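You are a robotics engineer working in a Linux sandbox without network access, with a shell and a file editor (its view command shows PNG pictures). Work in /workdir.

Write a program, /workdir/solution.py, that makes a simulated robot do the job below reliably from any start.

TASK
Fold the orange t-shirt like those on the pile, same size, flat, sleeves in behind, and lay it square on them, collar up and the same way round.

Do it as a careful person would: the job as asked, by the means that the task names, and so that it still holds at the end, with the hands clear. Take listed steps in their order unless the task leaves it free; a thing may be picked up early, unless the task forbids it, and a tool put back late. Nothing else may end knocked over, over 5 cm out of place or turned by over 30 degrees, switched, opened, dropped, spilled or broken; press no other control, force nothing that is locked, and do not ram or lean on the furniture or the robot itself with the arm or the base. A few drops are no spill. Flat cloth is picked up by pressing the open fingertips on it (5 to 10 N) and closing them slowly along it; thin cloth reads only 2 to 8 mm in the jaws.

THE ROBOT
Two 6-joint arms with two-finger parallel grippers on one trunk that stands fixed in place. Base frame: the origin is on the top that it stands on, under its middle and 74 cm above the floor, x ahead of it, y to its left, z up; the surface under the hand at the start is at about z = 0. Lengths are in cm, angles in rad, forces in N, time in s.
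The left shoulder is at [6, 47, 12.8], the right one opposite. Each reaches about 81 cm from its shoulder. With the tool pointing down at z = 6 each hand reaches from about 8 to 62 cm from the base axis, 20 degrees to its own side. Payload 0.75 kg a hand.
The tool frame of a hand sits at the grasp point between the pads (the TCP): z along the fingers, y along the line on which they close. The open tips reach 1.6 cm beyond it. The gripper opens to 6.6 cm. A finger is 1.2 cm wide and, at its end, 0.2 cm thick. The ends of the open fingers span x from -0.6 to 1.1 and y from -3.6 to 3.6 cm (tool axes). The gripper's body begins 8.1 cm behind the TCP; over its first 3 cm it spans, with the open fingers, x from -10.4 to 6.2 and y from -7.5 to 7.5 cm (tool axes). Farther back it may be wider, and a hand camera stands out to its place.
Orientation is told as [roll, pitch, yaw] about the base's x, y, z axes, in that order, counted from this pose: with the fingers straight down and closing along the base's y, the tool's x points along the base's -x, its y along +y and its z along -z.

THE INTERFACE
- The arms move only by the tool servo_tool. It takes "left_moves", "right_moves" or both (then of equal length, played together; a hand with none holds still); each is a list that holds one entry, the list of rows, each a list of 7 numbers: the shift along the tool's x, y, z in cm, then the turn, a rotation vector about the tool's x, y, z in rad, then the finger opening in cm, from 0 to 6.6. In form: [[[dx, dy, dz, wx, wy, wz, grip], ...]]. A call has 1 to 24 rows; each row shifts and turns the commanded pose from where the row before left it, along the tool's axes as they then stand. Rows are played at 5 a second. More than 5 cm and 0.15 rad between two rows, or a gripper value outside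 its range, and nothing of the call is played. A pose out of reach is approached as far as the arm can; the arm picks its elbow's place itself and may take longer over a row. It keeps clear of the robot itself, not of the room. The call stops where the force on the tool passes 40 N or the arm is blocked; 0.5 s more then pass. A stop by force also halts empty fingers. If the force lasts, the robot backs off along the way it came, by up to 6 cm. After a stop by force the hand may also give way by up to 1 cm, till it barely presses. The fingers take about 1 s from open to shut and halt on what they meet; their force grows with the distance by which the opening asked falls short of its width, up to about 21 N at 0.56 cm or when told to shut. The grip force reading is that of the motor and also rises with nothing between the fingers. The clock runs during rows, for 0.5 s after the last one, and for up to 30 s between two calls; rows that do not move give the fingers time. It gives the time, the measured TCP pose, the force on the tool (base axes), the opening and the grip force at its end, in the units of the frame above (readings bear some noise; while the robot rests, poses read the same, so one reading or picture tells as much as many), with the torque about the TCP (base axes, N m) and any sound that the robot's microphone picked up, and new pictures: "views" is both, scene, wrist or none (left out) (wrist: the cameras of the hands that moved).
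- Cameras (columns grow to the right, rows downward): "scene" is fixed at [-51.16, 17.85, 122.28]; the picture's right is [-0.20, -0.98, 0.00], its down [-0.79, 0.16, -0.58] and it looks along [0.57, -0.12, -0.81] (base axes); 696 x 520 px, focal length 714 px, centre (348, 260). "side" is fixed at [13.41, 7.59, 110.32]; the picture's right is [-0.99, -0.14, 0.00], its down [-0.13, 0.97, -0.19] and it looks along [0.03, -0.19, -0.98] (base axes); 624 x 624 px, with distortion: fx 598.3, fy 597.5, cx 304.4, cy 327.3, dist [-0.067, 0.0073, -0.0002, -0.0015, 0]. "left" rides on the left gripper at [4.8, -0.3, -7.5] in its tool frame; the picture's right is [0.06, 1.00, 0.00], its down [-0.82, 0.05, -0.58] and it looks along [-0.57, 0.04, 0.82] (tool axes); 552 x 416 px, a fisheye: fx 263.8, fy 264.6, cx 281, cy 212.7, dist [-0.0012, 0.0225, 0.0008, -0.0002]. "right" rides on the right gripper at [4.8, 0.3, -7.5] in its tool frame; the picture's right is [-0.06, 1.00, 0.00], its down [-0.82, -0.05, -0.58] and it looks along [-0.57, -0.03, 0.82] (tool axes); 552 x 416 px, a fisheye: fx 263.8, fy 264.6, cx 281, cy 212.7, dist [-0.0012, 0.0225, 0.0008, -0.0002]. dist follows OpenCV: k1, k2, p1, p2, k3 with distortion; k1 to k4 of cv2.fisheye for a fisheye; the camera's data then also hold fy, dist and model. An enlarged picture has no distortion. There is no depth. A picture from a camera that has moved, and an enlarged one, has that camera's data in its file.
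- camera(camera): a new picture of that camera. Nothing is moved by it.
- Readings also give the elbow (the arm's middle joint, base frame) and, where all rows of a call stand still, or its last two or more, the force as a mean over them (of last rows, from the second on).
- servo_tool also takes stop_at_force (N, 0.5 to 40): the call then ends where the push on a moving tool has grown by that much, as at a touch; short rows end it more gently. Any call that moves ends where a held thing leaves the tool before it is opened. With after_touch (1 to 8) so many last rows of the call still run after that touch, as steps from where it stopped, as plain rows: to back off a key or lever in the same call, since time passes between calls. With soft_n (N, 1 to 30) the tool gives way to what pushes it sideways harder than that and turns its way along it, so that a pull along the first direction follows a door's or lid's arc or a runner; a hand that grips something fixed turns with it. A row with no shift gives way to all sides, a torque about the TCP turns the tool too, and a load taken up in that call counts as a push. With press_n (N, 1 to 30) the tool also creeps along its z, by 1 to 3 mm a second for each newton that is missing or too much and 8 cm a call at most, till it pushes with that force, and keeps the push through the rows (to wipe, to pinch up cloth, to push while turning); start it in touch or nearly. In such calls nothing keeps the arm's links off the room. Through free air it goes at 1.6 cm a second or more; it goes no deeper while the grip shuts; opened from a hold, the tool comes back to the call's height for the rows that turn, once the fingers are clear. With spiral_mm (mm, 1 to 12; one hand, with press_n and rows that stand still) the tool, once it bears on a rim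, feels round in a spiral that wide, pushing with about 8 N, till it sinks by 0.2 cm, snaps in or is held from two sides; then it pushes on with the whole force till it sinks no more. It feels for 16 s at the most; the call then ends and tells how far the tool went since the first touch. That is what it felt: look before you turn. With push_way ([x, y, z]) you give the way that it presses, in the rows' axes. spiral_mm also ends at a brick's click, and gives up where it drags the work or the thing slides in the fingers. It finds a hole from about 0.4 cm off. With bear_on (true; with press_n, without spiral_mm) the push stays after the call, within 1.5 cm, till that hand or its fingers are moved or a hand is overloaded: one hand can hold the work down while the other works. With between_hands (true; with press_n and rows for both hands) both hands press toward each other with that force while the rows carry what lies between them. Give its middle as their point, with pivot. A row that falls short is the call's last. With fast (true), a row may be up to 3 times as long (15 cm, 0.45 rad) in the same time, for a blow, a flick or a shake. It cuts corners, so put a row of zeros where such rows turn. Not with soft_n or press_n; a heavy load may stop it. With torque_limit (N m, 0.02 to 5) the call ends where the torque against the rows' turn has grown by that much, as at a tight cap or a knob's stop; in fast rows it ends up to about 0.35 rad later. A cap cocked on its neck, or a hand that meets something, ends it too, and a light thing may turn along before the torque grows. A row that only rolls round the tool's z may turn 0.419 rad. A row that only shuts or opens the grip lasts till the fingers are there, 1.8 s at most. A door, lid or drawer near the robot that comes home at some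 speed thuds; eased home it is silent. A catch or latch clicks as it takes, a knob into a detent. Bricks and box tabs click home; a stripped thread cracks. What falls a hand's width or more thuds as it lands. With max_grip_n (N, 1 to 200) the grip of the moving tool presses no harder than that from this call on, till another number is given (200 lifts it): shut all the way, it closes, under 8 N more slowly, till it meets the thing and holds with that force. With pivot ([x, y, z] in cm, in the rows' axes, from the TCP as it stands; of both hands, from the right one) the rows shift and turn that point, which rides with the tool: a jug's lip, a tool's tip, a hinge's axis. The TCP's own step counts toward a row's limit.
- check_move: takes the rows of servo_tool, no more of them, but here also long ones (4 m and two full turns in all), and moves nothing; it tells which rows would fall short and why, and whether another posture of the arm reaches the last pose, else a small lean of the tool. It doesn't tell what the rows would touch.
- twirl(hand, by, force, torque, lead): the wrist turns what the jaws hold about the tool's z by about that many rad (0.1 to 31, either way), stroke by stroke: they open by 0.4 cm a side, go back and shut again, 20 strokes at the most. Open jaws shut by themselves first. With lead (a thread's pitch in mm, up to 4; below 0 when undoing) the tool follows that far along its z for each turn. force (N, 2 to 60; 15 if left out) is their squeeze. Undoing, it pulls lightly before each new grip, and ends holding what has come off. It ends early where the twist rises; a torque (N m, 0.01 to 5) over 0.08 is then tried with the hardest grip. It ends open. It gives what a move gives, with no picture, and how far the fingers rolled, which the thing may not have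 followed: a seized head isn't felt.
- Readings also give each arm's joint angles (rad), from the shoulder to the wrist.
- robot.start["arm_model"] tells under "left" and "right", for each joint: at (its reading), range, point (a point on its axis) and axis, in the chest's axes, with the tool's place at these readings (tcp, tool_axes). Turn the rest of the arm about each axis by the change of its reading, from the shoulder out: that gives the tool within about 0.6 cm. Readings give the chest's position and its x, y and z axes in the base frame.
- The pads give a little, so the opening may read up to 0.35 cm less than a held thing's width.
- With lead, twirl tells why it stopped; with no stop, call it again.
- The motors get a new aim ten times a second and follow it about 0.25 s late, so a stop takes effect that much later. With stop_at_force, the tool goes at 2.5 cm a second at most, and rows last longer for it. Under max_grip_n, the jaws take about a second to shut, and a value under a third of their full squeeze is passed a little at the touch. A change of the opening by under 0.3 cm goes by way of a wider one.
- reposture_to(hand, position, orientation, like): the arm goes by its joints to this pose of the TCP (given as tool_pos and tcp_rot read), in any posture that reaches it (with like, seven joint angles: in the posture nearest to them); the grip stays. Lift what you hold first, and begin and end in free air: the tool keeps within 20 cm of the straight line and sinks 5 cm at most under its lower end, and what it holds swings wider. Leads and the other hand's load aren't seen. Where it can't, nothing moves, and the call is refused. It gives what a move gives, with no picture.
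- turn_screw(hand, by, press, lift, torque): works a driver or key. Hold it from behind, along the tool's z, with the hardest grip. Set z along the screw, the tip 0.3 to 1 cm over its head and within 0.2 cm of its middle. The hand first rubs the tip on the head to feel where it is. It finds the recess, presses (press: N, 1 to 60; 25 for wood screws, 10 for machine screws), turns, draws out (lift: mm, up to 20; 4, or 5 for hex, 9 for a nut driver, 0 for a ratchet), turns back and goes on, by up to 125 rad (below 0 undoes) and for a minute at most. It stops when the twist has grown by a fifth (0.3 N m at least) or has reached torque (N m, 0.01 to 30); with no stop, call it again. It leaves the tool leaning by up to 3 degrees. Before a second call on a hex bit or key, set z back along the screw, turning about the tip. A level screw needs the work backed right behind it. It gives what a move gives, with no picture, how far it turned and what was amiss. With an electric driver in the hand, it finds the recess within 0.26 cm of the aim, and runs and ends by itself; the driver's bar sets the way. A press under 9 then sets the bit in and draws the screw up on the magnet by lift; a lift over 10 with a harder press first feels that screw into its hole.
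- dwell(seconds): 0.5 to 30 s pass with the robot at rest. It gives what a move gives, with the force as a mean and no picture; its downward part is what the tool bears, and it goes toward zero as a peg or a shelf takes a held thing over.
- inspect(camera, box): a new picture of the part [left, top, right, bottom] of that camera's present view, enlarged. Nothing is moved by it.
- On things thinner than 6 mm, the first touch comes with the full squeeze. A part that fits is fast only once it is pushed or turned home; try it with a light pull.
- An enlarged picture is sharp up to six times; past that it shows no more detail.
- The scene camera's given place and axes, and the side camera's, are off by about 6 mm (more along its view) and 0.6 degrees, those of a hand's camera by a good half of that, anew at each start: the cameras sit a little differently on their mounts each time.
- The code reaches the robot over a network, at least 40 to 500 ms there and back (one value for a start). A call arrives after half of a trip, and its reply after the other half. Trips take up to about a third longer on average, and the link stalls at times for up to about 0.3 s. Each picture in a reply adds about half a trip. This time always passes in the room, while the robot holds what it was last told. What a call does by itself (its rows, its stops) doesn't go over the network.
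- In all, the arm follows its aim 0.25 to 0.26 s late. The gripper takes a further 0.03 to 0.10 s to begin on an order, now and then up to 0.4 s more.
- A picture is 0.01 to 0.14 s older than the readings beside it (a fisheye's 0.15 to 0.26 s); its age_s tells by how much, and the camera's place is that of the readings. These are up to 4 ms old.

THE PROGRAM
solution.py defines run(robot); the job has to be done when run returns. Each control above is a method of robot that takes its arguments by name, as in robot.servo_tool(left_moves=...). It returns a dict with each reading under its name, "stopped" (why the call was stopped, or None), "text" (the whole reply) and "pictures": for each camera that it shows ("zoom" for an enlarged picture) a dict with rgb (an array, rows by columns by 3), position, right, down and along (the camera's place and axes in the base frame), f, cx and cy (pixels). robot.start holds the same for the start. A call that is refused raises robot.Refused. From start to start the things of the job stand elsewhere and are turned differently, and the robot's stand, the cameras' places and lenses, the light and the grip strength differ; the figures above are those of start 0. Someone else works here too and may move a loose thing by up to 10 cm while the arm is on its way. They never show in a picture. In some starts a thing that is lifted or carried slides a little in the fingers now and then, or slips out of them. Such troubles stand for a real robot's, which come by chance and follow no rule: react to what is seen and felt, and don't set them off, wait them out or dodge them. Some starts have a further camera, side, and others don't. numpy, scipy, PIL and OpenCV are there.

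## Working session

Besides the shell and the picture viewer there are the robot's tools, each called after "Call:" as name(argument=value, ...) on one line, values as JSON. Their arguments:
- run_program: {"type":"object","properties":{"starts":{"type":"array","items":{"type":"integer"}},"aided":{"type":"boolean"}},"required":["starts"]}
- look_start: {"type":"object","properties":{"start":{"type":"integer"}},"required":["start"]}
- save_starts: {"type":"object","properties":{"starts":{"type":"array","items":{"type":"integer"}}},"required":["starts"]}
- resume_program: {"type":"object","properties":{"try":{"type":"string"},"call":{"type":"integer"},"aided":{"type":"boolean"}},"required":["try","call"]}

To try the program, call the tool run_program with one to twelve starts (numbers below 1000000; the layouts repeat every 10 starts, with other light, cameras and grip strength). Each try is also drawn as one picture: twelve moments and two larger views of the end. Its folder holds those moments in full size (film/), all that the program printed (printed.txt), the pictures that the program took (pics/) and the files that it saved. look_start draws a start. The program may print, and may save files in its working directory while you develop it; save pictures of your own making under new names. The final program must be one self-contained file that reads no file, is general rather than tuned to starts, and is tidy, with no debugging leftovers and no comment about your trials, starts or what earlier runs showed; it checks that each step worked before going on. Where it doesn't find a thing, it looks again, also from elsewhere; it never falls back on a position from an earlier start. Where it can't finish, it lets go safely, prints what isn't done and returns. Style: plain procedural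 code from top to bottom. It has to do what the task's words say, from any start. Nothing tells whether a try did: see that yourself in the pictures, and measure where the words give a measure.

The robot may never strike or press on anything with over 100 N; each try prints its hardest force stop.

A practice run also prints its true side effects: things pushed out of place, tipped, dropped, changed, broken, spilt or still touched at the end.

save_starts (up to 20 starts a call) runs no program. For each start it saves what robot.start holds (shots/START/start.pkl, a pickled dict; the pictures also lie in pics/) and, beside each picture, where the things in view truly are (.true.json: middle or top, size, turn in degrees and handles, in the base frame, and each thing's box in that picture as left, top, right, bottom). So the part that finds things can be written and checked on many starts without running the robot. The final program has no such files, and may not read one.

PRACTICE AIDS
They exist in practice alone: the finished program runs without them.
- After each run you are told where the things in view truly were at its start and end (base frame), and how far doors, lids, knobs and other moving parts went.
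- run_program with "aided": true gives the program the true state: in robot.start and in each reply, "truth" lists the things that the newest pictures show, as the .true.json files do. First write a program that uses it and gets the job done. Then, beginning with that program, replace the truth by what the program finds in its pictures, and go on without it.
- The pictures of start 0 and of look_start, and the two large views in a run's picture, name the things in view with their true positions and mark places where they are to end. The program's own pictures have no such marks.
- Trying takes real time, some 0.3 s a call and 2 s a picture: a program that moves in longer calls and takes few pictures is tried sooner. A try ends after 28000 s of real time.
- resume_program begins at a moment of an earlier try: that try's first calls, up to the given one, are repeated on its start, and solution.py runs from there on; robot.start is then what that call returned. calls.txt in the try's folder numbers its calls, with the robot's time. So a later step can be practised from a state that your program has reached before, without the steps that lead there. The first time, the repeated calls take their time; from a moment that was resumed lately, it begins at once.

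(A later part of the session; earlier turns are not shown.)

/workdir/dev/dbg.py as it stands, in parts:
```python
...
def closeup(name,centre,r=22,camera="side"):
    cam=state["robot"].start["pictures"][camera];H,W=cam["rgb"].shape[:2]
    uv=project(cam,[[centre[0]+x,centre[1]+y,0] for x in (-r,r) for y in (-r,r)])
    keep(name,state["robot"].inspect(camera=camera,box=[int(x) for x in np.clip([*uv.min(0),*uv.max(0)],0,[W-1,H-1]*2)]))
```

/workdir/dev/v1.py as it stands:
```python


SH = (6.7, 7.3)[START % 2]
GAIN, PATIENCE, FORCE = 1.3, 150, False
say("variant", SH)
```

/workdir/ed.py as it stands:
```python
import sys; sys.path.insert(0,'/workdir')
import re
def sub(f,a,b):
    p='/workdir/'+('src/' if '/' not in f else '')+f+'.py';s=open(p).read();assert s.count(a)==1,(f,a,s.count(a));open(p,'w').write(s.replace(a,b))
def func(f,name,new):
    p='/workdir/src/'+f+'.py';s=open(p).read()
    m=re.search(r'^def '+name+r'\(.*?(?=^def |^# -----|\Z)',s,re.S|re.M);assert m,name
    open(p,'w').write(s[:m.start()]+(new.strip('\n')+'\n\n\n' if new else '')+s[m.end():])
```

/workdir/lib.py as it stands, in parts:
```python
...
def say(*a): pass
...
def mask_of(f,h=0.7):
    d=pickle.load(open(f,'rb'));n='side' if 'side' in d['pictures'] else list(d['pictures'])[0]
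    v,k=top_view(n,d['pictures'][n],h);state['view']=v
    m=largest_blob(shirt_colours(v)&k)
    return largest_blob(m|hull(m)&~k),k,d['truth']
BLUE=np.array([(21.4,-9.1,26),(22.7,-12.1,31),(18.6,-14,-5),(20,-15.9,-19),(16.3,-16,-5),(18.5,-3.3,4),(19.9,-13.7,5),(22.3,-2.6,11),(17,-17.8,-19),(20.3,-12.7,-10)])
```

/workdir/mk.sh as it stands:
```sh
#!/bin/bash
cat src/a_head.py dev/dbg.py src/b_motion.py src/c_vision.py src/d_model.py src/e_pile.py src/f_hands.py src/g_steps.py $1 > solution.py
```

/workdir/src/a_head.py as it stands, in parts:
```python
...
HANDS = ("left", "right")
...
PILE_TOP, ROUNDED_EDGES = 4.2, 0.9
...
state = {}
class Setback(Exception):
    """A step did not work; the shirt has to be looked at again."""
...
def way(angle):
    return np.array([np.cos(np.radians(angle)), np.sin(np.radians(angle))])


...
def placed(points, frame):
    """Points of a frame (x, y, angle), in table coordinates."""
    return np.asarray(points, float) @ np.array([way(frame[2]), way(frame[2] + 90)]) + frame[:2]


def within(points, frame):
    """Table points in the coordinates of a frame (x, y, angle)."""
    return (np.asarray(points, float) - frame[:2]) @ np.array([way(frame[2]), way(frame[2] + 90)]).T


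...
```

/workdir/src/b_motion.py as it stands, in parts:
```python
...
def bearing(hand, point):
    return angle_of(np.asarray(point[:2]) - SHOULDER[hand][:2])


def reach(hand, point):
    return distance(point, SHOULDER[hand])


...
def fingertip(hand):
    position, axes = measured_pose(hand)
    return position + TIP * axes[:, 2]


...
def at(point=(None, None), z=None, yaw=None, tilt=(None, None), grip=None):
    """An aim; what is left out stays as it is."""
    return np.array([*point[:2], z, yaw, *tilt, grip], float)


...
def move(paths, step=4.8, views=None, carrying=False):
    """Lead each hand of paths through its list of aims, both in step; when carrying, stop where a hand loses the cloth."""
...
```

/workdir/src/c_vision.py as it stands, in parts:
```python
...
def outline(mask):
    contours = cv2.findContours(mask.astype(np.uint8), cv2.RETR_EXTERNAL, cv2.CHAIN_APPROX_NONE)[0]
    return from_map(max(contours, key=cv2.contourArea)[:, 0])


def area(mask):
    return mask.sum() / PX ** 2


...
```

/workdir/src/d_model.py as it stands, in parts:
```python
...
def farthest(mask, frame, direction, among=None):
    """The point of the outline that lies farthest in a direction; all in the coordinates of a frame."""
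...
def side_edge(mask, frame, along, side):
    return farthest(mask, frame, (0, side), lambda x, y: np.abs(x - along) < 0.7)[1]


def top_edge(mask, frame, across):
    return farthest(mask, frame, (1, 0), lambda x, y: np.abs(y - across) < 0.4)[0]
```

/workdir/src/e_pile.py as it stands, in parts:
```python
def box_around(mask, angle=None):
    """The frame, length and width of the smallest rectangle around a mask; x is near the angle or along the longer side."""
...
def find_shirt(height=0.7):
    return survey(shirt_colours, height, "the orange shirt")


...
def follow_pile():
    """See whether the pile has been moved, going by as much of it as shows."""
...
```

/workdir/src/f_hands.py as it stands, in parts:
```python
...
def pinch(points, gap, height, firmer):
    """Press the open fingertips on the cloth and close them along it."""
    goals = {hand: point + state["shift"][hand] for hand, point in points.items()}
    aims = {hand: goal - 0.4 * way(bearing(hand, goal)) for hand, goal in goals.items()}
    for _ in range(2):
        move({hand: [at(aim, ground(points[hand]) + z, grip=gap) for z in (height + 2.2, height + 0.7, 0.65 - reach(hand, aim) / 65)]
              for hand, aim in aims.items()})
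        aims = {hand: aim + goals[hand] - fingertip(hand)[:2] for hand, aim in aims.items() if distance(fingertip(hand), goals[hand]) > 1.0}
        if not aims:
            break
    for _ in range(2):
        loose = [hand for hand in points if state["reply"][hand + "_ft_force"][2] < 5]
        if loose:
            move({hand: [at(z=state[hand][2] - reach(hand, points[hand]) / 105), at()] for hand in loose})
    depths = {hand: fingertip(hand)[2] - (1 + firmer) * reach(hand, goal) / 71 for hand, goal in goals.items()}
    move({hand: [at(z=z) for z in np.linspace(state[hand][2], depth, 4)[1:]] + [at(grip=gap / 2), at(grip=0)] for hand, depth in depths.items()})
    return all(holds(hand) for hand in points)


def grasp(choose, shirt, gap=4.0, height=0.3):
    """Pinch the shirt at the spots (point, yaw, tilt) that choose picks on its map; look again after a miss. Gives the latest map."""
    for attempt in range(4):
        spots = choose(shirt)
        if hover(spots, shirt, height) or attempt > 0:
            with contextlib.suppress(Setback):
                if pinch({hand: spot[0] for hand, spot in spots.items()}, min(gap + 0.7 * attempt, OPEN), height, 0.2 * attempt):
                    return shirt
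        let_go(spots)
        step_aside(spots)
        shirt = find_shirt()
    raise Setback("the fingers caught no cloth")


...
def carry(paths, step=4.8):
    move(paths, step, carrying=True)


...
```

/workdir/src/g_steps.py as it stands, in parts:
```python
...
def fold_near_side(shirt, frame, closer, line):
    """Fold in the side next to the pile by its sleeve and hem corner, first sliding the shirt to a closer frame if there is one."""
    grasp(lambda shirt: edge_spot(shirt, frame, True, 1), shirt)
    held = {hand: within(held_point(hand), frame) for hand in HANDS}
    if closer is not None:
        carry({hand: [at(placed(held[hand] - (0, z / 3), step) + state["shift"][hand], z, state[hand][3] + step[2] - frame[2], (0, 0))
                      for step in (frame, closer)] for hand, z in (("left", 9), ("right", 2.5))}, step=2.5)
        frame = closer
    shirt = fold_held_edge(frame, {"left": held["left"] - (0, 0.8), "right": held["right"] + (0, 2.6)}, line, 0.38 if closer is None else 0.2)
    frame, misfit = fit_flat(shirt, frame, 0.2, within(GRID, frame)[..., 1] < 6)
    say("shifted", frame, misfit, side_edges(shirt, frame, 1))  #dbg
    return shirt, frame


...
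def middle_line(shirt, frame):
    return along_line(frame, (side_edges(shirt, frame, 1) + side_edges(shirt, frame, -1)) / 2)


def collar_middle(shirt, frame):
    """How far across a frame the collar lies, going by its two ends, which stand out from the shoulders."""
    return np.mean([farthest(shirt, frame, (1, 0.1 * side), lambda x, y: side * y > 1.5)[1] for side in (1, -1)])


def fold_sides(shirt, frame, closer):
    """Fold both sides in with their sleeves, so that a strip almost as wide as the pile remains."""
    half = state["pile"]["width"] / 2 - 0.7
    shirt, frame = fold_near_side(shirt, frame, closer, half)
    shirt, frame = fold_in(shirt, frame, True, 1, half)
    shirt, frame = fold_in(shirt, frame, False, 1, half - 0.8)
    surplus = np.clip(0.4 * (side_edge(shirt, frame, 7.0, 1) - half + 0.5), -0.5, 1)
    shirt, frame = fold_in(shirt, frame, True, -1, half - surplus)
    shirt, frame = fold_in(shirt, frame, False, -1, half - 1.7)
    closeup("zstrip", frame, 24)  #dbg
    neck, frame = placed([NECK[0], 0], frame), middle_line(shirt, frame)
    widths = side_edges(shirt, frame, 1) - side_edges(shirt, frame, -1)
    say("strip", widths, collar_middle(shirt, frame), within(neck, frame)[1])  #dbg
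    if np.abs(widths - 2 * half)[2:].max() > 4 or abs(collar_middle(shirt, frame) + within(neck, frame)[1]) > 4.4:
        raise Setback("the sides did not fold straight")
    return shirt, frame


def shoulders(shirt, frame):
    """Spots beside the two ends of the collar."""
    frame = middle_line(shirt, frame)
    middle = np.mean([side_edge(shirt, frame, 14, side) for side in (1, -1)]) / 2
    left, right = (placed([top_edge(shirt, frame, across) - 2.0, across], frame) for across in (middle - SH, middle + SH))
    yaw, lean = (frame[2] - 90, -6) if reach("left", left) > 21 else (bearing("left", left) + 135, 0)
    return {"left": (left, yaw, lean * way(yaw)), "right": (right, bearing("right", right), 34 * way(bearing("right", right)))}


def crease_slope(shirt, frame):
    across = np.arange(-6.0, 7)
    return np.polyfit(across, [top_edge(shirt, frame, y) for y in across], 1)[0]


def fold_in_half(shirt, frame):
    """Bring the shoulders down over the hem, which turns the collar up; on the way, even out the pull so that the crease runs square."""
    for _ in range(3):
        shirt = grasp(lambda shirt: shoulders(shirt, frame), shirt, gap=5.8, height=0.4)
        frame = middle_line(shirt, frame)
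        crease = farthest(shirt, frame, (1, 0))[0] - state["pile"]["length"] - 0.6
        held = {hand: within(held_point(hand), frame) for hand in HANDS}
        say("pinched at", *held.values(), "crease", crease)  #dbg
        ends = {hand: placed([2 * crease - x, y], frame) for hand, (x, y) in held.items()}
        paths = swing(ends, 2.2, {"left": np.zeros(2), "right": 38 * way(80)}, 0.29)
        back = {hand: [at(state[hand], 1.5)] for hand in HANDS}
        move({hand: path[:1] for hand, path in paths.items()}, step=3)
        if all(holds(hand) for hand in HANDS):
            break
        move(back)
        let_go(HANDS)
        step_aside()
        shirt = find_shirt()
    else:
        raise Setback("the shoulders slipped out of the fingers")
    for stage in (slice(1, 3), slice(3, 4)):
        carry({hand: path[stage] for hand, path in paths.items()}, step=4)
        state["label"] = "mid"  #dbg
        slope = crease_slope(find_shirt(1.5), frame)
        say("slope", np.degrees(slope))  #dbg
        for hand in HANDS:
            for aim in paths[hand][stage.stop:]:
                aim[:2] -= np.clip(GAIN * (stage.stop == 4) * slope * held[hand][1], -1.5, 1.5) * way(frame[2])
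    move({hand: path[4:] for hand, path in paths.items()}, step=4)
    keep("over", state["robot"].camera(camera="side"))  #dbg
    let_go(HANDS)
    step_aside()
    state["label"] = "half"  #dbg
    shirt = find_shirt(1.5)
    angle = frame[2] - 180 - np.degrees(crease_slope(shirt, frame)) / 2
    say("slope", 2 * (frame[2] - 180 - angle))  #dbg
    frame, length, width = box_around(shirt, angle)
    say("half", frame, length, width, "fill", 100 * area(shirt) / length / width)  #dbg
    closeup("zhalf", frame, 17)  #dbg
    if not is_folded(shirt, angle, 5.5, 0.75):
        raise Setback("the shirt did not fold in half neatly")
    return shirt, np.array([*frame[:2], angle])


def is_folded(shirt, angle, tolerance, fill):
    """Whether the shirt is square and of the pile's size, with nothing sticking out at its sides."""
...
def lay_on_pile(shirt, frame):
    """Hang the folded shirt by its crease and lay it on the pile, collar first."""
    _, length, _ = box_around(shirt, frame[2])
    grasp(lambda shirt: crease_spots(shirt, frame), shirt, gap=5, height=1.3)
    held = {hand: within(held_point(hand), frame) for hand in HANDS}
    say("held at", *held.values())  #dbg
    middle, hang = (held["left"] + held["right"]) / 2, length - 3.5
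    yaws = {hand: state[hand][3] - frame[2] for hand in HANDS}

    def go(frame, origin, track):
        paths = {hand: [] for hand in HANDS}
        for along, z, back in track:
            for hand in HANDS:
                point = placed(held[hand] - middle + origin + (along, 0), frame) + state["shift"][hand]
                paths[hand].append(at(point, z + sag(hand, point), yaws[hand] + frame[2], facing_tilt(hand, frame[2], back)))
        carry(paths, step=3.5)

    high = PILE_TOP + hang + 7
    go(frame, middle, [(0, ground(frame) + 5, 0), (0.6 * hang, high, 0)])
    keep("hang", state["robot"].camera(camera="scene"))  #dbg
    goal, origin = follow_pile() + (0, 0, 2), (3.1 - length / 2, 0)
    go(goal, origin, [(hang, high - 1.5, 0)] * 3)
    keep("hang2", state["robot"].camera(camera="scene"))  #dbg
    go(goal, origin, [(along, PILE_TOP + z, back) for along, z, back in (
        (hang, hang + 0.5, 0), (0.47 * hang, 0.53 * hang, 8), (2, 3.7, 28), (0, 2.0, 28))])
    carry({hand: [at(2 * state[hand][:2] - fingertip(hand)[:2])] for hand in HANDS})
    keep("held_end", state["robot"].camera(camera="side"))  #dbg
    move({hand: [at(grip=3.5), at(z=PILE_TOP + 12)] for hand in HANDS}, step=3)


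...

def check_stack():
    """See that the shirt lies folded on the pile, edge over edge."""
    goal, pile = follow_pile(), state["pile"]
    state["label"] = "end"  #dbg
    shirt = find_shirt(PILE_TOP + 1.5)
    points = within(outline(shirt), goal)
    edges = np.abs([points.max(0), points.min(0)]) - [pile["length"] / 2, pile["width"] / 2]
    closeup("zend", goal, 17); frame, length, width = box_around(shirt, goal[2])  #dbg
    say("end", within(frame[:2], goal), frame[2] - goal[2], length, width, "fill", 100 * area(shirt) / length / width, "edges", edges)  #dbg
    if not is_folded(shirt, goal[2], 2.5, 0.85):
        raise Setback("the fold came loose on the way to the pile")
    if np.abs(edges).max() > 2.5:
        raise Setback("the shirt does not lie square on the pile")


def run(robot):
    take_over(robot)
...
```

```bash
cd /workdir; cat > /tmp/e.py <<'EOF'
from ed import *
func('g_steps','shoulders','''
def shoulders(shirt, frame):
    """Spots beside the two ends of the collar."""
    frame = middle_line(shirt, frame)
    middle = np.mean([side_edge(shirt, frame, 14, side) for side in (1, -1)]) / 2
    along = farthest(shirt, frame, (1, 0))[0] - 3.5
    acrosses = [middle + side * np.clip(side * (side_edge(shirt, frame, along, side) - middle) - 1.5, 5.5, 6.8) for side in (-1, 1)]
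    left, right = (placed([top_edge(shirt, frame, across) - 2.0, across], frame) for across in acrosses)
    yaw, lean = (frame[2] - 90, -6) if reach("left", left) > 21 else (bearing("left", left) + 135, 0)
    return {"left": (left, yaw, lean * way(yaw)), "right": (right, bearing("right", right), 34 * way(bearing("right", right)))}
''')
sub('f_hands','''    depths = {hand: fingertip(hand)[2] - (1 + firmer) * reach(hand, goal) / 71 for hand, goal in goals.items()}
    move({hand: [at(z=z) for z in np.linspace(state[hand][2], depth, 4)[1:]] + [at(grip=gap / 2), at(grip=0)] for hand, depth in depths.items()})
''','''    depths = {hand: fingertip(hand)[2] - (1 + firmer) * (reach(hand, goal) / 69) ** 1.3 for hand, goal in goals.items()}
    try:
        move({hand: [at(z=z) for z in np.linspace(state[hand][2], depth, 4)[1:]] + [at(grip=gap / 2), at(grip=0)] for hand, depth in depths.items()})
    except Setback:
        move({hand: [at(z=depth + 0.2), at(grip=0)] for hand, depth in depths.items()})
''')
sub('f_hands','0.2 * attempt):','0.15 * attempt):')
sub('g_steps','held["right"] + (0, 2.6)','held["right"] + (0, 2.2)')
sub('g_steps','half - 1.7)','half - 1.3)')
sub('g_steps','state["pile"]["length"] - 0.6','state["pile"]["length"] - 1.2')
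sub('g_steps','''    for stage in (slice(1, 3), slice(3, 4)):
        carry({hand: path[stage] for hand, path in paths.items()}, step=4)
        state["label"] = "mid"  #dbg
        slope = crease_slope(find_shirt(1.5), frame)
        say("slope", np.degrees(slope))  #dbg
        for hand in HANDS:
            for aim in paths[hand][stage.stop:]:
                aim[:2] -= np.clip(GAIN * (stage.stop == 4) * slope * held[hand][1], -1.5, 1.5) * way(frame[2])
''','''    carry({hand: path[1:4] for hand, path in paths.items()}, step=4)
    state["label"] = "mid"  #dbg
    slope = crease_slope(find_shirt(1.5), frame)
    say("slope", np.degrees(slope))  #dbg
    for hand in HANDS:
        for aim in paths[hand][4:]:
            aim[:2] -= np.clip(1.3 * slope * held[hand][1], -1.5, 1.5) * way(frame[2])
''')
sub('g_steps','follow_pile() + (0, 0, 2), (3.1 - length / 2, 0)','follow_pile() + (0, 0, 1.5), (3.4 - length / 2, 0)')
EOF
python3 /tmp/e.py; cat ps.py | head -30; python3 judge.py 018; cat lib.py
```

```text
import re,glob,sys,numpy as np
R=[]
for f in sorted(glob.glob(f'runs/{sys.argv[1]}_start*/log.txt')):
    last={};lab='';pend={}
    for l in open(f):
        m=re.match(r'#\d+ (\w+)',l)
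        if m and m.group(1) not in('hover','more','follow'): lab=m.group(1)
        m=re.match(r'  \[\S+ (\S+)\] (\w) (\[.*?\]) err (\[.*?\]) F (\[.*?\]) gap (.*)',l)
        if not m: continue
        h=m.group(2);a,e,F=[np.array(eval(m.group(i))) for i in(3,4,5)];g=float(m.group(6))
        if h in pend: pend.pop(h)['next']=g if a[6]==0 else None
        if a[6]==0 and h in last and last[h][0][6]>0:
            r=np.hypot(a[0]-6,a[1]-(47 if h=='l' else -47))
            pend[h]=dict(f=f[5:8]+'/'+f[14:-8],t=m.group(1),h=h,lab=lab,r=round(r),z0=last[h][0][2],e0=last[h][1][2],F0=last[h][2][2],z=a[2],e=e[2],F=F[2],g=g,open=last[h][0][6],next=None);R.append(pend[h])
        last[h]=a,e,F
bad=lambda r:r['g']<.08 or r['next']==0
for lab in('start','dragged','diag','rect','flat','side','zstrip','zhalf'):
    for h in'lr':
        S=[r for r in R if r['lab']==lab and r['h']==h]
        if S: print(lab,h,len(S),'bad',sum(map(bad,S)),'F',np.percentile([r['F'] for r in S],[5,25,50,75,95]).round(),'r',np.median([r['r'] for r in S]))
for lo,hi in((-9,3),(3,6),(6,10),(10,14),(14,18),(18,50)):
    S=[r for r in R if lo<=r['F']<hi];print(lo,hi,len(S),sum(map(bad,S)))
for r in R:
    if bad(r): print(*[f'{v}' if k in('f','h','lab') else f'{k}={v}' for k,v in r.items()])
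114 neck-mid [0.2] tips [ 4.8 -5.2] 
    end c [0.3 1. ] size [17.9 16.6] ang -2 neck [10.6  1.8] top 9.3 pile [0. 0. 0.] 
    end c [-0.4  0.9] size [19.5 16.7] ang -1 neck [10.6  1.7] top 8.1 pile [0. 0. 0.]
123 neck-mid [-0.4] tips [ 4.  -6.1] 
    end c [1.  1.3] size [18.4 16.5] ang 3 neck [10.  3.] top 8.6 pile [-0.1  0.   0. ] 
    end c [0.5 0.8] size [20.3 16.1] ang 3 neck [10.3  2.7] top 8.2 pile [-0.1  0.   0. ]
125 neck-mid [0.7] tips [ 5.  -5.6] 
    end c [-0.2 -0. ] size [17.7 18.9] ang 3 neck [ 9.5 -0.2] top 8.0 pile [ 0.3 -0.2  1. ] 
    end c [-0.9 -0.1] size [19.7 19. ] ang 1 neck [ 9.5 -0.4] top 7.5 pile [ 0.3 -0.2  1. ]
126 neck-mid [0.4] tips [ 6.  -4.3] 
    end c [0.3 1.2] size [19.1 19.5] ang 10 neck [ 9.5 -1. ] top 8.8 pile [0. 0. 0.] 
    end c [-0.3  1. ] size [21.1 19.4] ang 8 neck [ 9.7 -1.5] top 8.2 pile [0.  0.1 0. ]
127 neck-mid [1.6] tips [ 6.5 -4.4] 
    end c [-0.7 -0.8] size [17.9 18. ] ang 4 neck [ 8.4 -1.2] top 8.5 pile [ 0.2 -0.4  0. ] 
    end c [-1.2 -0.8] size [19.5 18.6] ang 4 neck [ 8.6 -1.4] top 7.9 pile [ 0.2 -0.4  0. ]
128 neck-mid [-1.3] tips [ 3.2 -6.9] 
    end c [-0. -0.] size [17.4 18.8] ang -7 neck [9.4 0.8] top 8.1 pile [0. 0. 0.] 
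    end c [-0.5 -0.1] size [19.1 19.4] ang -6 neck [9.4 1. ] top 7.8 pile [0. 0. 0.]
129 neck-mid [-0.5] tips [ 5.2 -5. ] 
    end c [ 0.1 -0.1] size [16.2 17.9] ang 1 neck [ 8.8 -0.2] top 8.4 pile [0. 0. 0.] 
    end c [-0.7  0. ] size [18.9 17.7] ang -1 neck [ 9.1 -0.5] top 8.1 pile [0. 0. 0.]
130 neck-mid [0.2] tips [ 5.  -5.5] 
    end c [-0.1 -1.9] size [16.9 17.8] ang -30 neck [12.3 -1. ] top 8.6 pile [0. 0. 0.] 
    end c [-0.7 -2. ] size [17.9 17.9] ang -28 neck [12.3 -1.1] top 7.8 pile [0. 0. 0.]
131 neck-mid [0.1] tips [ 4.8 -5.9] 
    end c [ 1.1 -0. ] size [18.2 18.5] ang 3 neck [11.1 -0.9] top 8.4 pile [0. 0. 0.] 
    end c [ 0.4 -0.2] size [19.6 17.9] ang 2 neck [11.  -0.9] top 8.0 pile [0. 0. 0.]
132 neck-mid [0.6] tips [ 5.5 -5.1] 
    end c [-0.4 -1.3] size [16.8 20. ] ang -13 neck [ 9.3 -3.3] top 7.9 pile [0. 0. 0.] 
    end c [-1.6 -1.4] size [19.4 20.1] ang -13 neck [ 9.6 -3.4] top 7.3 pile [0. 0. 0.]
133 neck-mid [-0.4] tips [ 5.2 -5.3] 
    end c [0.2 1. ] size [18.8 19.6] ang -3 neck [10.5  2.6] top 8.2 pile [0. 0. 0.] 
    end c [-0.2  0.8] size [20.1 19.4] ang -2 neck [10.4  2.3] top 7.6 pile [0. 0. 0.]
137 neck-mid [-0.1] tips [ 5.7 -5. ] 
    end c [-0.2  0. ] size [17.9 18.4] ang 4 neck [9.8 0.4] top 8.1 pile [0. 0. 0.] 
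    end c [-1.  -0.1] size [19.9 18.4] ang 4 neck [9.7 0.5] top 7.9 pile [0. 0. 0.]
import pickle,glob,sys,os,time
for f in 'a_head b_motion c_vision d_model e_pile'.split(): exec(open(f'/workdir/src/{f}.py').read())
def say(*a): pass
def keep(*a,**k): pass
def mask_of(f,h=0.7):
    d=pickle.load(open(f,'rb'));n='side' if 'side' in d['pictures'] else list(d['pictures'])[0]
    v,k=top_view(n,d['pictures'][n],h);state['view']=v
    m=largest_blob(shirt_colours(v)&k)
    return largest_blob(m|hull(m)&~k),k,d['truth']
BLUE=np.array([(21.4,-9.1,26),(22.7,-12.1,31),(18.6,-14,-5),(20,-15.9,-19),(16.3,-16,-5),(18.5,-3.3,4),(19.9,-13.7,5),(22.3,-2.6,11),(17,-17.8,-19),(20.3,-12.7,-10)])
```

```bash
cd /workdir; cat > /tmp/t.py <<'EOF'
from lib import *
exec(open('src/g_steps.py').read())
for d in sorted(glob.glob('runs/018_start*')):
    f=sorted(glob.glob(d+'/s*_end.pkl'))[-1]
    D=pickle.load(open(f,'rb'))
    if d.endswith('114'):
        for t in D['reply']['truth']: print(t)
    m,k,t=mask_of(f,5.7);n=int(d[14:]);fr=BLUE[n%10]*1.
    b,l,w=box_around(m,fr[2])
    print(n,round(l,1),round(w,1),'collar',round(collar_middle(m,b),1),'true neck in box',np.round(within(t['neck'][:2],b),1),{k:v for k,v in t.items() if k in('size','turn','state','lying_open')})
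EOF
python - < /tmp/t.py
```

```text
{'name': 'orange t-shirt', 'centre': [15.4, -15.1, 5.6], 'corners': [[5.7, -6.4, 5.6], [6.4, -23.1, 5.8], [25.8, -25.2, 4.2], [25.9, -5.7, 4.5]], 'top_z': 8.1, 'own_corners': [[22.6, -9.8, 4.9], [22.9, -18.0, 4.9], [18.2, -14.8, 4.7], [15.0, -8.3, 5.4]], 'lies_open': 0.29, 'neck': [27.0, -15.2, 4.3]}
{'name': 'shirt basket', 'centre': [25.4, 72.0, 3.8], 'size': [31.0, 23.5, 7.5], 'yaw': 0.0, 'tilt': 0, 'foot_top_z': [0.0, 7.5]}
{'name': 'wool dryer ball', 'centre': [51.4, -43.0, 3.3], 'size': [6.4, 6.4, 6.6], 'yaw': -94.0, 'tilt': 0, 'foot_top_z': [0.0, 6.6]}
{'name': 'folded blue t-shirt', 'centre': [16.3, -16.0, 3.1], 'size': [18.9, 22.9, 2.1], 'yaw': -95.0, 'tilt': 0, 'foot_top_z': [2.1, 4.2]}
{'name': 'folded teal t-shirt', 'centre': [17.3, -16.2, 1.0], 'size': [18.9, 22.9, 2.1], 'yaw': -98.0, 'tilt': 0, 'foot_top_z': [-0.2, 2.2]}
{'name': 'wool dryer ball', 'centre': [50.4, 73.0, 3.3], 'size': [6.4, 6.4, 6.6], 'yaw': -93.0, 'tilt': 0, 'foot_top_z': [0.0, 6.6]}
114 23.0 20.0 collar 0.1 true neck in box [10.8 -0.3] {}
123 22.1 18.9 collar 2.3 true neck in box [9.4 1.1] {}
125 22.9 19.9 collar -0.1 true neck in box [ 9.2 -0.4] {}
126 22.3 20.2 collar -2.0 true neck in box [ 9.  -1.5] {}
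127 22.5 19.9 collar -0.8 true neck in box [ 8.9 -1.4] {}
128 22.0 20.8 collar 1.3 true neck in box [9.9 1.3] {}
129 20.9 19.8 collar -0.5 true neck in box [8.9 0.1] {}
130 24.1 25.9 collar 2.8 true neck in box [11.2  1.8] {}
131 23.4 20.7 collar -2.2 true neck in box [ 9.8 -2. ] {}
132 23.0 22.6 collar -1.5 true neck in box [10.5 -1.6] {}
133 26.2 12.6 collar -2.0 true neck in box [  9.4 -10.4] {}
137 22.2 21.8 collar 0.6 true neck in box [10.1  1.3] {}
```

```bash
cd /workdir; cat pilemove.py; python3 pilemove.py 017 | head -40
```

```text
import pickle,glob,sys,numpy as np
for d in sorted(glob.glob(f'runs/{sys.argv[1]}_start*')):
    last=None
    for f in sorted(glob.glob(d+'/s*.pkl')):
        t=[x for x in pickle.load(open(f,'rb'))['reply'].get('truth') or [] if 'blue' in x['name']]
        if not t: continue
        p=np.array([v for k,v in t[0].items() if k in ('position','centre','center','middle_cm','at')][0])
        if last is not None and np.linalg.norm(p-last[0])>.25: print(last[1],'->',f.split('/')[-1],np.round(p-last[0],1))
        last=p,f
runs/017_start120/s34_hover.pkl -> s35_dragged.pkl [-0.1 -2.1  0. ]
```

```bash
cd /workdir; cat > /tmp/e.py <<'EOF'
from ed import *
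sub('g_steps','is_folded(shirt, angle, 5.5, 0.75)','is_folded(shirt, angle, 3.2, 0.8)')
func('g_steps','check_stack','''
def check_stack():
    """See that the shirt lies folded on the pile, edge over edge, with its collar in the middle."""
    goal, pile = follow_pile(), state["pile"]
    state["label"] = "end"  #dbg
    shirt = find_shirt(PILE_TOP + 1.5)
    frame, length, width = box_around(shirt, goal[2])
    points = within(outline(shirt), goal)
    edges = np.abs([points.max(0), points.min(0)]) - [pile["length"] / 2, pile["width"] / 2]
    closeup("zend", goal, 17)  #dbg
    say("end", within(frame[:2], goal), frame[2] - goal[2], length, width, "fill", 100 * area(shirt) / length / width, "edges", edges, "collar", collar_middle(shirt, frame))  #dbg
    if not is_folded(shirt, goal[2], 2.4, 0.855) or abs(collar_middle(shirt, frame)) > 2.8:
        raise Setback("the fold came loose on the way to the pile")
    if np.abs(edges).max() > 2.3 or abs(frame[2] - goal[2]) > 7:
        raise Setback("the shirt does not lie square on the pile")
''')
open('dev/v1.py','w').write('''

PATIENCE, FORCE = 800, False
''')
EOF
python3 /tmp/e.py; ./mk.sh dev/v1.py; cat fake.py | head -60; timeout 500 python3 fake.py 3; grep -v "^  \[" /tmp/f/x_start3/log.txt | tail -20 | cut -c1-200
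```

```text
"""dry run: kinematic robot, synthetic masks"""
import pickle,os,sys,time,numpy as np,cv2
from scipy.spatial.transform import Rotation as Rot
src=open('/workdir/solution.py').read()
n=sys.argv[1] if len(sys.argv)>1 else '2'
os.makedirs('/tmp/f/x_start'+n,exist_ok=True);os.chdir('/tmp/f/x_start'+n);os.system('rm -f *')
st=pickle.load(open(f'/workdir/shots/{n}/start.pkl','rb'))
D=np.diag([-1.,1,-1]);g={}
class R:
    start=st; Refused=ValueError; rows=0; calls=0
    P={h:[np.array(st[h+'_tool_pos'])+[0,0,.5],Rot.from_euler('xyz',st[h+'_tcp_rot']).as_matrix()@D] for h in('left','right')};now=dict(st)
    def servo_tool(s,**k):
        hs=[h for h in('left','right') if h+'_moves' in k];close=99;low=99;post=99
        for i in range(len(k[hs[0]+'_moves'][0])):
            for h in hs:
                a=np.array(k[h+'_moves'][0]);r=a[i]
                assert 1<=len(a)<=24 and np.linalg.norm(r[:3])<=5 and np.linalg.norm(r[3:6])<=.15
                p,A=s.P[h];s.P[h]=[p+A@r[:3],A@Rot.from_rotvec(r[3:6]).as_matrix()]
                s.now.update({h+'_tool_pos':s.P[h][0].tolist(),h+'_tcp_rot':Rot.from_matrix(s.P[h][1]@D).as_euler('xyz').tolist(),h+'_finger_gap':max(.3,r[6]),h+'_ft_force':[0,0,9]})
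                w=np.linalg.norm(s.P[h][0]-20*s.P[h][1][:,2]-g['SHOULDER'][h])
                if w>58.5: g['say']('FAR',h,w,s.P[h][0])
            H=[p+(g['HAND_HULL']+[0,0,1.6])@A.T for p,A in s.P.values()]
            u=np.random.RandomState(0).randn(600,3);u/=np.linalg.norm(u,axis=1)[:,None]
            H=[np.vstack([x,x-5*A[:,2]]) for x,(p,A) in zip(H,s.P.values())]
            M=g['MAST'][10:70:4];post=min(post,*[((x@u.T).min(0)-M@u.T).max(1).min()-2.5 for x in H])
            close=min(close,((H[0]@u.T).min(0)-(H[1]@u.T).max(0)).max());low=min(low,min(x[:,2].min() for x in H))
        if close<1.5 or low<1.5 or post<3: g['say']('CLOSE',close,'LOW',low,'POST',post,s.now['clock'],*[s.P[h][0] for h in hs])
        s.rows+=len(a);s.calls+=1;s.now['clock']=round(s.rows*.2+s.calls*.8,1)
        return dict(s.now)
    def camera(s,camera): return dict(s.now,pictures={camera:st['pictures'][camera]})
    def inspect(s,camera,box): return dict(s.now,pictures={'zoom':st['pictures'][camera]})
exec(src,g)
def poly(ps,frame):
    m=np.zeros(g['MAP_SHAPE'],np.uint8)
    for p in ps: cv2.fillPoly(m,[np.round(g['to_map'](g['placed'](p,np.array(frame,float)))).astype(np.int32)],1)
    return m>0
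def rect(a,b,w,v=None): v=v or w;return np.array([[a,w],[b,w],[b,-v],[a,-v]])
real=g['find_shirt'];flats=[]
def look(*a,**k):
    name=g['state'].get('label')
    if name=='start': return real()
    g['say']('look',name);g['state'].pop('label',None)
    if name=='dragged': return poly([rect(0,38,4)],(46,-2,90))
    flat=[g['BODY'],g['SLEEVE'],g['SLEEVE']*g['MIRROR']]
    if name=='diag': return poly(flat,(30,11,41))&(g['GRID'][...,0]>30)
    if name=='rect': return poly([rect(27,49,14.5)],(0,6,0))
    P=g['state']['second' if flats else 'place'];flats.append(1)
    if name=='side': name=['hem1','sleeve-1','hem-1'][min(len(flats)-2,2)]
    if name=='sleeve1': return poly([rect(-21,-5,15.6),rect(-5,21,9,19.5)],P)
    if name=='hem1': return poly(flat,P)&poly([rect(-30,30,8.8,40)],P)
    if name=='sleeve-1': return poly([rect(-21,-5,9,15.6),rect(-5,21,9)],P)
    if name in('hem-1','fix'): return poly([rect(-21,21,8.8)],P)
    if name=='mid': return poly([rect(-21,3,9.0)],P)
    if name=='half': return poly([rect(-26,-2.5,9.0)],P)
    if name=='end': return poly([rect(-11,11,9.3)],g['state']['pile']['frame']+[0,0,0])
    return poly(flat,P)
g['find_shirt']=look;g['offset0']=g['offset'];g['offset']=lambda *a:(g['offset0'](*a)[0]*0,0)
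t=time.process_time();r=R();g['run'](r);print('ok',r.now['clock'],'s cpu',time.process_time()-t)
The orange shirt lies folded on the pile.
ok 182.6 s cpu 4.0962092729999995
slope 0.4
#12 over
look half
slope -0.1
half [42.4, 5.0, -34.2] 23.8 18.3 fill 99.7
#13 zhalf
#14 hover
shift left [0.0, 0.0] mismatch 0 of 104.8
shift right [0.0, 0.0] mismatch 0 of 0.0
held at [-11.1, 6.1] [-10.6, -6.4]
#15 hang
#16 follow
follow [-0.2, 0.0, -0.2] 17.6 11.6 0.0
#17 hang2
#18 held_end
#19 follow
follow [-0.2, 0.0, -0.2] 17.6 11.6 0.0
look end
#20 zend
end [0.0, -0.1] 0.1 22.3 18.8 fill 99.7 edges [[-0.1, 0.0], [-0.2, 0.1]] collar 0.1
```

```bash
cd /workdir; cp -r src old/src_019
```

```text
(no output)
```

Call:
run_program(starts=[200,201,202,203,204,205,206,207,208,209,210,211])

```text
start 200: the program ran to its end; ended at 918 s after 360 calls; force stops 0; side effects: none; picture: runs/019_start200/film.png
truly, at the start (base frame, cm): orange t-shirt middle [11.1, 21.4, 2.6], its own corners (two of the hem, then the upper outer ends) [[12.9, 20.7, 0.1], [9.5, 26.5, 0.1], [7.3, 30.1, 0.5], [17.8, 14.1, 0.1]], the middle of its top edge [11.1, 32.9, 0.1], 24% lying open; wool dryer ball middle [51.4, -43.0, 3.3], turned -94.0 degrees
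truly, at the end (base frame, cm): orange t-shirt middle [21.3, -9.1, 5.2], its own corners (two of the hem, then the upper outer ends) [[22.7, 0.5, 4.9], [28.9, -10.9, 5.1], [24.5, -12.3, 4.6], [23.1, -3.8, 4.8]], the middle of its top edge [32.4, -4.5, 3.2], 33% lying open; shirt basket middle [25.4, 72.0, 3.8], turned 0.0 degrees; wool dryer ball middle [51.4, -43.0, 3.3], turned -94.0 degrees; wool dryer ball middle [50.4, 73.0, 3.3], turned -93.0 degrees; folded blue t-shirt middle [21.3, -9.2, 3.1], turned -64.0 degrees; folded teal t-shirt middle [22.1, -8.6, 1.0], turned -66.0 degrees
Not done: the orange shirt does not lie neatly folded on the pile, because the fold came loose on the way to the pile.

start 201: the program ran to its end; ended at 936 s after 377 calls; force stops 1, the hardest at 44 N; side effects: kid tee is still touched; picture: runs/019_start201/film.png
truly, at the start (base frame, cm): orange t-shirt middle [11.1, 21.4, 2.6], its own corners (two of the hem, then the upper outer ends) [[12.9, 20.7, 0.1], [9.5, 26.5, 0.1], [7.3, 30.1, 0.5], [17.8, 14.1, 0.1]], the middle of its top edge [11.1, 32.9, 0.1], 24% lying open; wool dryer ball middle [51.4, -43.0, 3.3], turned -94.0 degrees; shirt basket middle [25.4, 72.0, 3.8], turned 0.0 degrees; wool dryer ball middle [50.4, 73.0, 3.3], turned -93.0 degrees; folded blue t-shirt middle [22.7, -12.1, 3.1], turned -59.0 degrees; folded teal t-shirt middle [23.3, -11.6, 1.0], turned -62.0 degrees
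truly, at the end (base frame, cm): orange t-shirt middle [29.0, 53.4, 6.1], its own corners (two of the hem, then the upper outer ends) [[36.6, 42.5, 1.0], [30.9, 40.7, 1.3], [28.2, 47.3, 1.4], [26.7, 61.0, 8.7]], the middle of its top edge [24.4, 55.0, 20.1], 28% lying open; shirt basket middle [25.4, 72.0, 3.8], turned 0.0 degrees; wool dryer ball middle [51.4, -43.0, 3.3], turned -94.0 degrees; folded blue t-shirt middle [22.6, -12.1, 3.1], turned -59.0 degrees; folded teal t-shirt middle [23.3, -11.6, 1.0], turned -62.0 degrees; wool dryer ball middle [50.4, 73.0, 3.3], turned -93.0 degrees
Not done: the orange shirt does not lie neatly folded on the pile, because the shirt does not lie where it should.

start 202: the program ran to its end; ended at 802 s after 353 calls; force stops 0; side effects: none; picture: runs/019_start202/film.png
truly, at the start (base frame, cm): orange t-shirt middle [11.1, 21.4, 2.6], its own corners (two of the hem, then the upper outer ends) [[12.9, 20.7, 0.1], [9.5, 26.5, 0.1], [7.3, 30.1, 0.5], [17.8, 14.1, 0.1]], the middle of its top edge [11.1, 32.9, 0.1], 24% lying open; wool dryer ball middle [51.4, -43.0, 3.3], turned -94.0 degrees; folded blue t-shirt middle [18.6, -14.0, 3.1], turned -95.0 degrees; folded teal t-shirt middle [19.6, -14.2, 1.0], turned -98.0 degrees
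truly, at the end (base frame, cm): orange t-shirt middle [38.7, 9.9, 0.8], its own corners (two of the hem, then the upper outer ends) [[47.0, 5.1, 1.6], [32.2, -14.6, 0.2], [46.6, -1.9, 0.1], [31.0, 33.3, 2.5]], the middle of its top edge [48.3, 21.7, 0.4], 55% lying open; shirt basket middle [25.4, 72.0, 3.8], turned 0.0 degrees; wool dryer ball middle [51.4, -43.0, 3.3], turned -94.0 degrees; folded blue t-shirt middle [15.0, -13.6, 3.1], turned -90.0 degrees; wool dryer ball middle [50.4, 73.0, 3.3], turned -93.0 degrees; folded teal t-shirt middle [17.1, -13.4, 1.0], turned -95.0 degrees
Not done: the orange shirt does not lie neatly folded on the pile, because no sleeve came free.

start 203: the program ran to its end; ended at 851 s after 344 calls; force stops 0; side effects: none; picture: runs/019_start203/film.png
truly, at the start (base frame, cm): orange t-shirt middle [11.1, 21.4, 2.6], its own corners (two of the hem, then the upper outer ends) [[12.9, 20.7, 0.1], [9.5, 26.5, 0.1], [7.3, 30.1, 0.5], [17.8, 14.1, 0.1]], the middle of its top edge [11.1, 32.9, 0.1], 24% lying open; wool dryer ball middle [51.4, -43.0, 3.3], turned -94.0 degrees; folded blue t-shirt middle [20.0, -15.9, 3.1], turned -109.0 degrees; folded teal t-shirt middle [20.9, -15.7, 1.0], turned -111.0 degrees
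truly, at the end (base frame, cm): orange t-shirt middle [35.6, 4.0, 1.5], its own corners (two of the hem, then the upper outer ends) [[53.4, -13.5, 0.2], [52.6, 17.7, 0.2], [30.8, 29.0, 1.0], [31.8, -17.8, 2.0]], the middle of its top edge [34.1, 7.1, 0.7], 60% lying open; shirt basket middle [25.4, 72.0, 3.8], turned 0.0 degrees; wool dryer ball middle [51.4, -43.0, 3.3], turned -94.0 degrees; folded blue t-shirt middle [18.5, -15.7, 3.1], turned -104.0 degrees; folded teal t-shirt middle [20.4, -15.5, 1.0], turned -107.0 degrees; wool dryer ball middle [50.4, 73.0, 3.3], turned -93.0 degrees
Not done: the orange shirt does not lie neatly folded on the pile, because the shirt did not open out on its front.

start 204: the program ran to its end; ended at 683 s after 290 calls; force stops 1, the hardest at 40 N; side effects: none; picture: runs/019_start204/film.png
truly, at the start (base frame, cm): orange t-shirt middle [11.1, 21.4, 2.6], its own corners (two of the hem, then the upper outer ends) [[12.9, 20.7, 0.1], [9.5, 26.5, 0.1], [7.3, 30.1, 0.5], [17.8, 14.1, 0.1]], the middle of its top edge [11.1, 32.9, 0.1], 24% lying open; wool dryer ball middle [51.4, -43.0, 3.3], turned -94.0 degrees; folded blue t-shirt middle [16.3, -16.0, 3.1], turned -95.0 degrees; folded teal t-shirt middle [17.3, -16.2, 1.0], turned -98.0 degrees; shirt basket middle [25.4, 72.0, 3.8], turned 0.0 degrees; wool dryer ball middle [50.4, 73.0, 3.3], turned -93.0 degrees
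truly, at the end (base frame, cm): orange t-shirt middle [14.6, -15.0, 5.6], its own corners (two of the hem, then the upper outer ends) [[19.3, -11.8, 5.4], [20.3, -17.6, 4.6], [19.9, -17.2, 5.1], [17.3, -7.6, 6.0]], the middle of its top edge [27.3, -15.6, 4.3], 30% lying open; shirt basket middle [25.4, 72.0, 3.8], turned 0.0 degrees; wool dryer ball middle [51.4, -43.0, 3.3], turned -94.0 degrees; folded blue t-shirt middle [16.2, -15.4, 3.1], turned -86.0 degrees; folded teal t-shirt middle [17.4, -15.0, 1.0], turned -91.0 degrees; wool dryer ball middle [50.4, 73.0, 3.3], turned -93.0 degrees
The orange shirt lies folded on the pile.

start 205: the program ran to its end; ended at 224 s after 104 calls; force stops 0; side effects: none; picture: runs/019_start205/film.png
truly, at the start (base frame, cm): orange t-shirt middle [11.1, 21.4, 2.6], its own corners (two of the hem, then the upper outer ends) [[12.9, 20.7, 0.1], [9.5, 26.5, 0.1], [7.3, 30.1, 0.5], [17.8, 14.1, 0.1]], the middle of its top edge [11.1, 32.9, 0.1], 24% lying open; wool dryer ball middle [51.4, -43.0, 3.3], turned -94.0 degrees; shirt basket middle [25.4, 72.0, 3.8], turned 0.0 degrees
truly, at the end (base frame, cm): orange t-shirt middle [17.8, -4.2, 5.4], its own corners (two of the hem, then the upper outer ends) [[25.4, 2.0, 6.5], [22.9, -13.4, 2.1], [23.1, -4.5, 5.3], [11.6, 1.2, 5.1]], the middle of its top edge [29.2, -3.1, 4.3], 30% lying open; shirt basket middle [25.4, 72.0, 3.8], turned 0.0 degrees; wool dryer ball middle [51.4, -43.0, 3.3], turned -94.0 degrees; wool dryer ball middle [50.4, 73.0, 3.3], turned -93.0 degrees; folded blue t-shirt middle [18.8, -3.5, 3.1], turned -85.0 degrees; folded teal t-shirt middle [20.0, -2.8, 1.0], turned -88.0 degrees
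The orange shirt lies folded on the pile.

start 206: the program ran to its end; ended at 230 s after 101 calls; force stops 0; side effects: none; picture: runs/019_start206/film.png
truly, at the start (base frame, cm): orange t-shirt middle [11.1, 21.4, 2.6], its own corners (two of the hem, then the upper outer ends) [[12.9, 20.7, 0.1], [9.5, 26.5, 0.1], [7.3, 30.1, 0.5], [17.8, 14.1, 0.1]], the middle of its top edge [11.1, 32.9, 0.1], 24% lying open; wool dryer ball middle [51.4, -43.0, 3.3], turned -94.0 degrees; shirt basket middle [25.4, 72.0, 3.8], turned 0.0 degrees; wool dryer ball middle [50.4, 73.0, 3.3], turned -93.0 degrees; folded blue t-shirt middle [19.9, -13.7, 3.1], turned -85.0 degrees; folded teal t-shirt middle [21.2, -12.9, 1.0], turned -88.0 degrees
truly, at the end (base frame, cm): orange t-shirt middle [19.1, -13.7, 5.6], its own corners (two of the hem, then the upper outer ends) [[26.8, -9.2, 5.5], [26.3, -18.7, 5.6], [20.4, -14.9, 5.6], [20.4, -8.7, 5.0]], the middle of its top edge [30.4, -14.1, 4.3], 29% lying open; shirt basket middle [25.4, 72.0, 3.8], turned 0.0 degrees; wool dryer ball middle [51.4, -43.0, 3.3], turned -94.0 degrees; folded blue t-shirt middle [19.9, -13.6, 3.1], turned -85.0 degrees; folded teal t-shirt middle [21.2, -12.9, 1.0], turned -88.0 degrees; wool dryer ball middle [50.4, 73.0, 3.3], turned -93.0 degrees
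The orange shirt lies folded on the pile.

start 207: the program ran to its end; ended at 1032 s after 459 calls; force stops 1, the hardest at 40 N; side effects: none; picture: runs/019_start207/film.png
truly, at the start (base frame, cm): orange t-shirt middle [11.1, 21.4, 2.6], its own corners (two of the hem, then the upper outer ends) [[12.9, 20.7, 0.1], [9.5, 26.5, 0.1], [7.3, 30.1, 0.5], [17.8, 14.1, 0.1]], the middle of its top edge [11.1, 32.9, 0.1], 24% lying open; wool dryer ball middle [51.4, -43.0, 3.3], turned -94.0 degrees; shirt basket middle [25.4, 72.0, 3.8], turned 0.0 degrees
truly, at the end (base frame, cm): orange t-shirt middle [20.3, -2.9, 5.6], its own corners (two of the hem, then the upper outer ends) [[28.1, -2.2, 6.4], [27.7, -12.2, 3.4], [22.7, -6.2, 5.1], [21.5, 1.7, 5.1]], the middle of its top edge [30.3, 0.0, 4.6], 28% lying open; shirt basket middle [25.4, 72.0, 3.8], turned 0.0 degrees; wool dryer ball middle [51.4, -43.0, 3.3], turned -94.0 degrees; wool dryer ball middle [50.4, 73.0, 3.3], turned -93.0 degrees; folded blue t-shirt middle [21.5, -2.5, 3.1], turned -82.0 degrees
Not done: the orange shirt does not lie neatly folded on the pile, because the fold came loose on the way to the pile.

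start 208: the program ran to its end; ended at 212 s after 93 calls; force stops 0; side effects: none; picture: runs/019_start208/film.png
truly, at the start (base frame, cm): orange t-shirt middle [11.1, 21.4, 2.6], its own corners (two of the hem, then the upper outer ends) [[12.9, 20.7, 0.1], [9.5, 26.5, 0.1], [7.3, 30.1, 0.5], [17.8, 14.1, 0.1]], the middle of its top edge [11.1, 32.9, 0.1], 24% lying open; wool dryer ball middle [51.4, -43.0, 3.3], turned -94.0 degrees; folded blue t-shirt middle [17.0, -17.8, 3.1], turned -109.0 degrees; folded teal t-shirt middle [17.9, -17.6, 1.0], turned -111.0 degrees; shirt basket middle [25.4, 72.0, 3.8], turned 0.0 degrees; wool dryer ball middle [50.4, 73.0, 3.3], turned -93.0 degrees
truly, at the end (base frame, cm): orange t-shirt middle [15.8, -16.6, 5.5], its own corners (two of the hem, then the upper outer ends) [[25.2, -15.2, 5.0], [19.6, -21.0, 5.4], [16.5, -22.7, 5.2], [18.9, -14.7, 4.6]], the middle of its top edge [27.1, -19.4, 4.3], 29% lying open; shirt basket middle [25.4, 72.0, 3.8], turned 0.0 degrees; wool dryer ball middle [51.4, -43.0, 3.3], turned -94.0 degrees; folded blue t-shirt middle [17.0, -17.8, 3.1], turned -109.0 degrees; folded teal t-shirt middle [17.9, -17.6, 1.0], turned -111.0 degrees; wool dryer ball middle [50.4, 73.0, 3.3], turned -93.0 degrees
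The orange shirt lies folded on the pile.

start 209: the program ran to its end; ended at 228 s after 96 calls; force stops 0; side effects: none; picture: runs/019_start209/film.png
truly, at the start (base frame, cm): orange t-shirt middle [11.1, 21.4, 2.6], its own corners (two of the hem, then the upper outer ends) [[12.9, 20.7, 0.1], [9.5, 26.5, 0.1], [7.3, 30.1, 0.5], [17.8, 14.1, 0.1]], the middle of its top edge [11.1, 32.9, 0.1], 24% lying open; wool dryer ball middle [51.4, -43.0, 3.3], turned -94.0 degrees; folded blue t-shirt middle [20.3, -12.7, 3.1], turned -100.0 degrees; folded teal t-shirt middle [21.3, -12.9, 1.0], turned -103.0 degrees
truly, at the end (base frame, cm): orange t-shirt middle [19.1, -13.2, 5.4], its own corners (two of the hem, then the upper outer ends) [[25.9, -7.7, 6.6], [26.8, -18.6, 4.9], [18.2, -16.5, 5.0], [24.6, -8.5, 6.3]], the middle of its top edge [29.8, -16.1, 4.3], 29% lying open; shirt basket middle [25.4, 72.0, 3.8], turned 0.0 degrees; wool dryer ball middle [51.4, -43.0, 3.3], turned -94.0 degrees; folded blue t-shirt middle [20.3, -12.7, 3.1], turned -100.0 degrees; folded teal t-shirt middle [21.3, -12.9, 1.0], turned -103.0 degrees; wool dryer ball middle [50.4, 73.0, 3.3], turned -93.0 degrees
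The orange shirt lies folded on the pile.

start 210: the program ran to its end; ended at 518 s after 222 calls; force stops 0; side effects: none; picture: runs/019_start210/film.png
truly, at the start (base frame, cm): orange t-shirt middle [11.1, 21.4, 2.6], its own corners (two of the hem, then the upper outer ends) [[12.9, 20.7, 0.1], [9.5, 26.5, 0.1], [7.3, 30.1, 0.5], [17.8, 14.1, 0.1]], the middle of its top edge [11.1, 32.9, 0.1], 24% lying open; wool dryer ball middle [51.4, -43.0, 3.3], turned -94.0 degrees; shirt basket middle [25.4, 72.0, 3.8], turned 0.0 degrees
truly, at the end (base frame, cm): orange t-shirt middle [20.8, -8.4, 5.6], its own corners (two of the hem, then the upper outer ends) [[23.3, -0.1, 5.5], [25.3, -10.6, 6.2], [23.1, -11.1, 6.0], [21.5, -1.0, 5.2]], the middle of its top edge [31.5, -3.6, 4.3], 29% lying open; shirt basket middle [25.4, 72.0, 3.8], turned 0.0 degrees; wool dryer ball middle [51.4, -43.0, 3.3], turned -94.0 degrees; folded blue t-shirt middle [21.4, -9.3, 3.1], turned -64.0 degrees; wool dryer ball middle [50.4, 73.0, 3.3], turned -93.0 degrees; folded teal t-shirt middle [22.1, -8.7, 1.0], turned -67.0 degrees
The orange shirt lies folded on the pile.

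start 211: the program ran to its end; ended at 348 s after 132 calls; force stops 0; side effects: none; picture: runs/019_start211/film.png
truly, at the start (base frame, cm): orange t-shirt middle [11.1, 21.4, 2.6], its own corners (two of the hem, then the upper outer ends) [[12.9, 20.7, 0.1], [9.5, 26.5, 0.1], [7.3, 30.1, 0.5], [17.8, 14.1, 0.1]], the middle of its top edge [11.1, 32.9, 0.1], 24% lying open; wool dryer ball middle [51.4, -43.0, 3.3], turned -94.0 degrees; folded blue t-shirt middle [22.7, -12.1, 3.1], turned -59.0 degrees; folded teal t-shirt middle [23.3, -11.6, 1.0], turned -62.0 degrees
truly, at the end (base frame, cm): orange t-shirt middle [22.1, -11.8, 5.5], its own corners (two of the hem, then the upper outer ends) [[25.9, -4.0, 5.7], [30.3, -12.8, 6.0], [24.1, -11.3, 4.6], [20.5, -7.9, 5.3]], the middle of its top edge [31.0, -5.5, 4.3], 29% lying open; shirt basket middle [25.4, 72.0, 3.8], turned 0.0 degrees; wool dryer ball middle [51.4, -43.0, 3.3], turned -94.0 degrees; folded blue t-shirt middle [22.7, -12.1, 3.1], turned -59.0 degrees; folded teal t-shirt middle [23.3, -11.6, 1.0], turned -62.0 degrees; wool dryer ball middle [50.4, 73.0, 3.3], turned -93.0 degrees
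The orange shirt lies folded on the pile.
```

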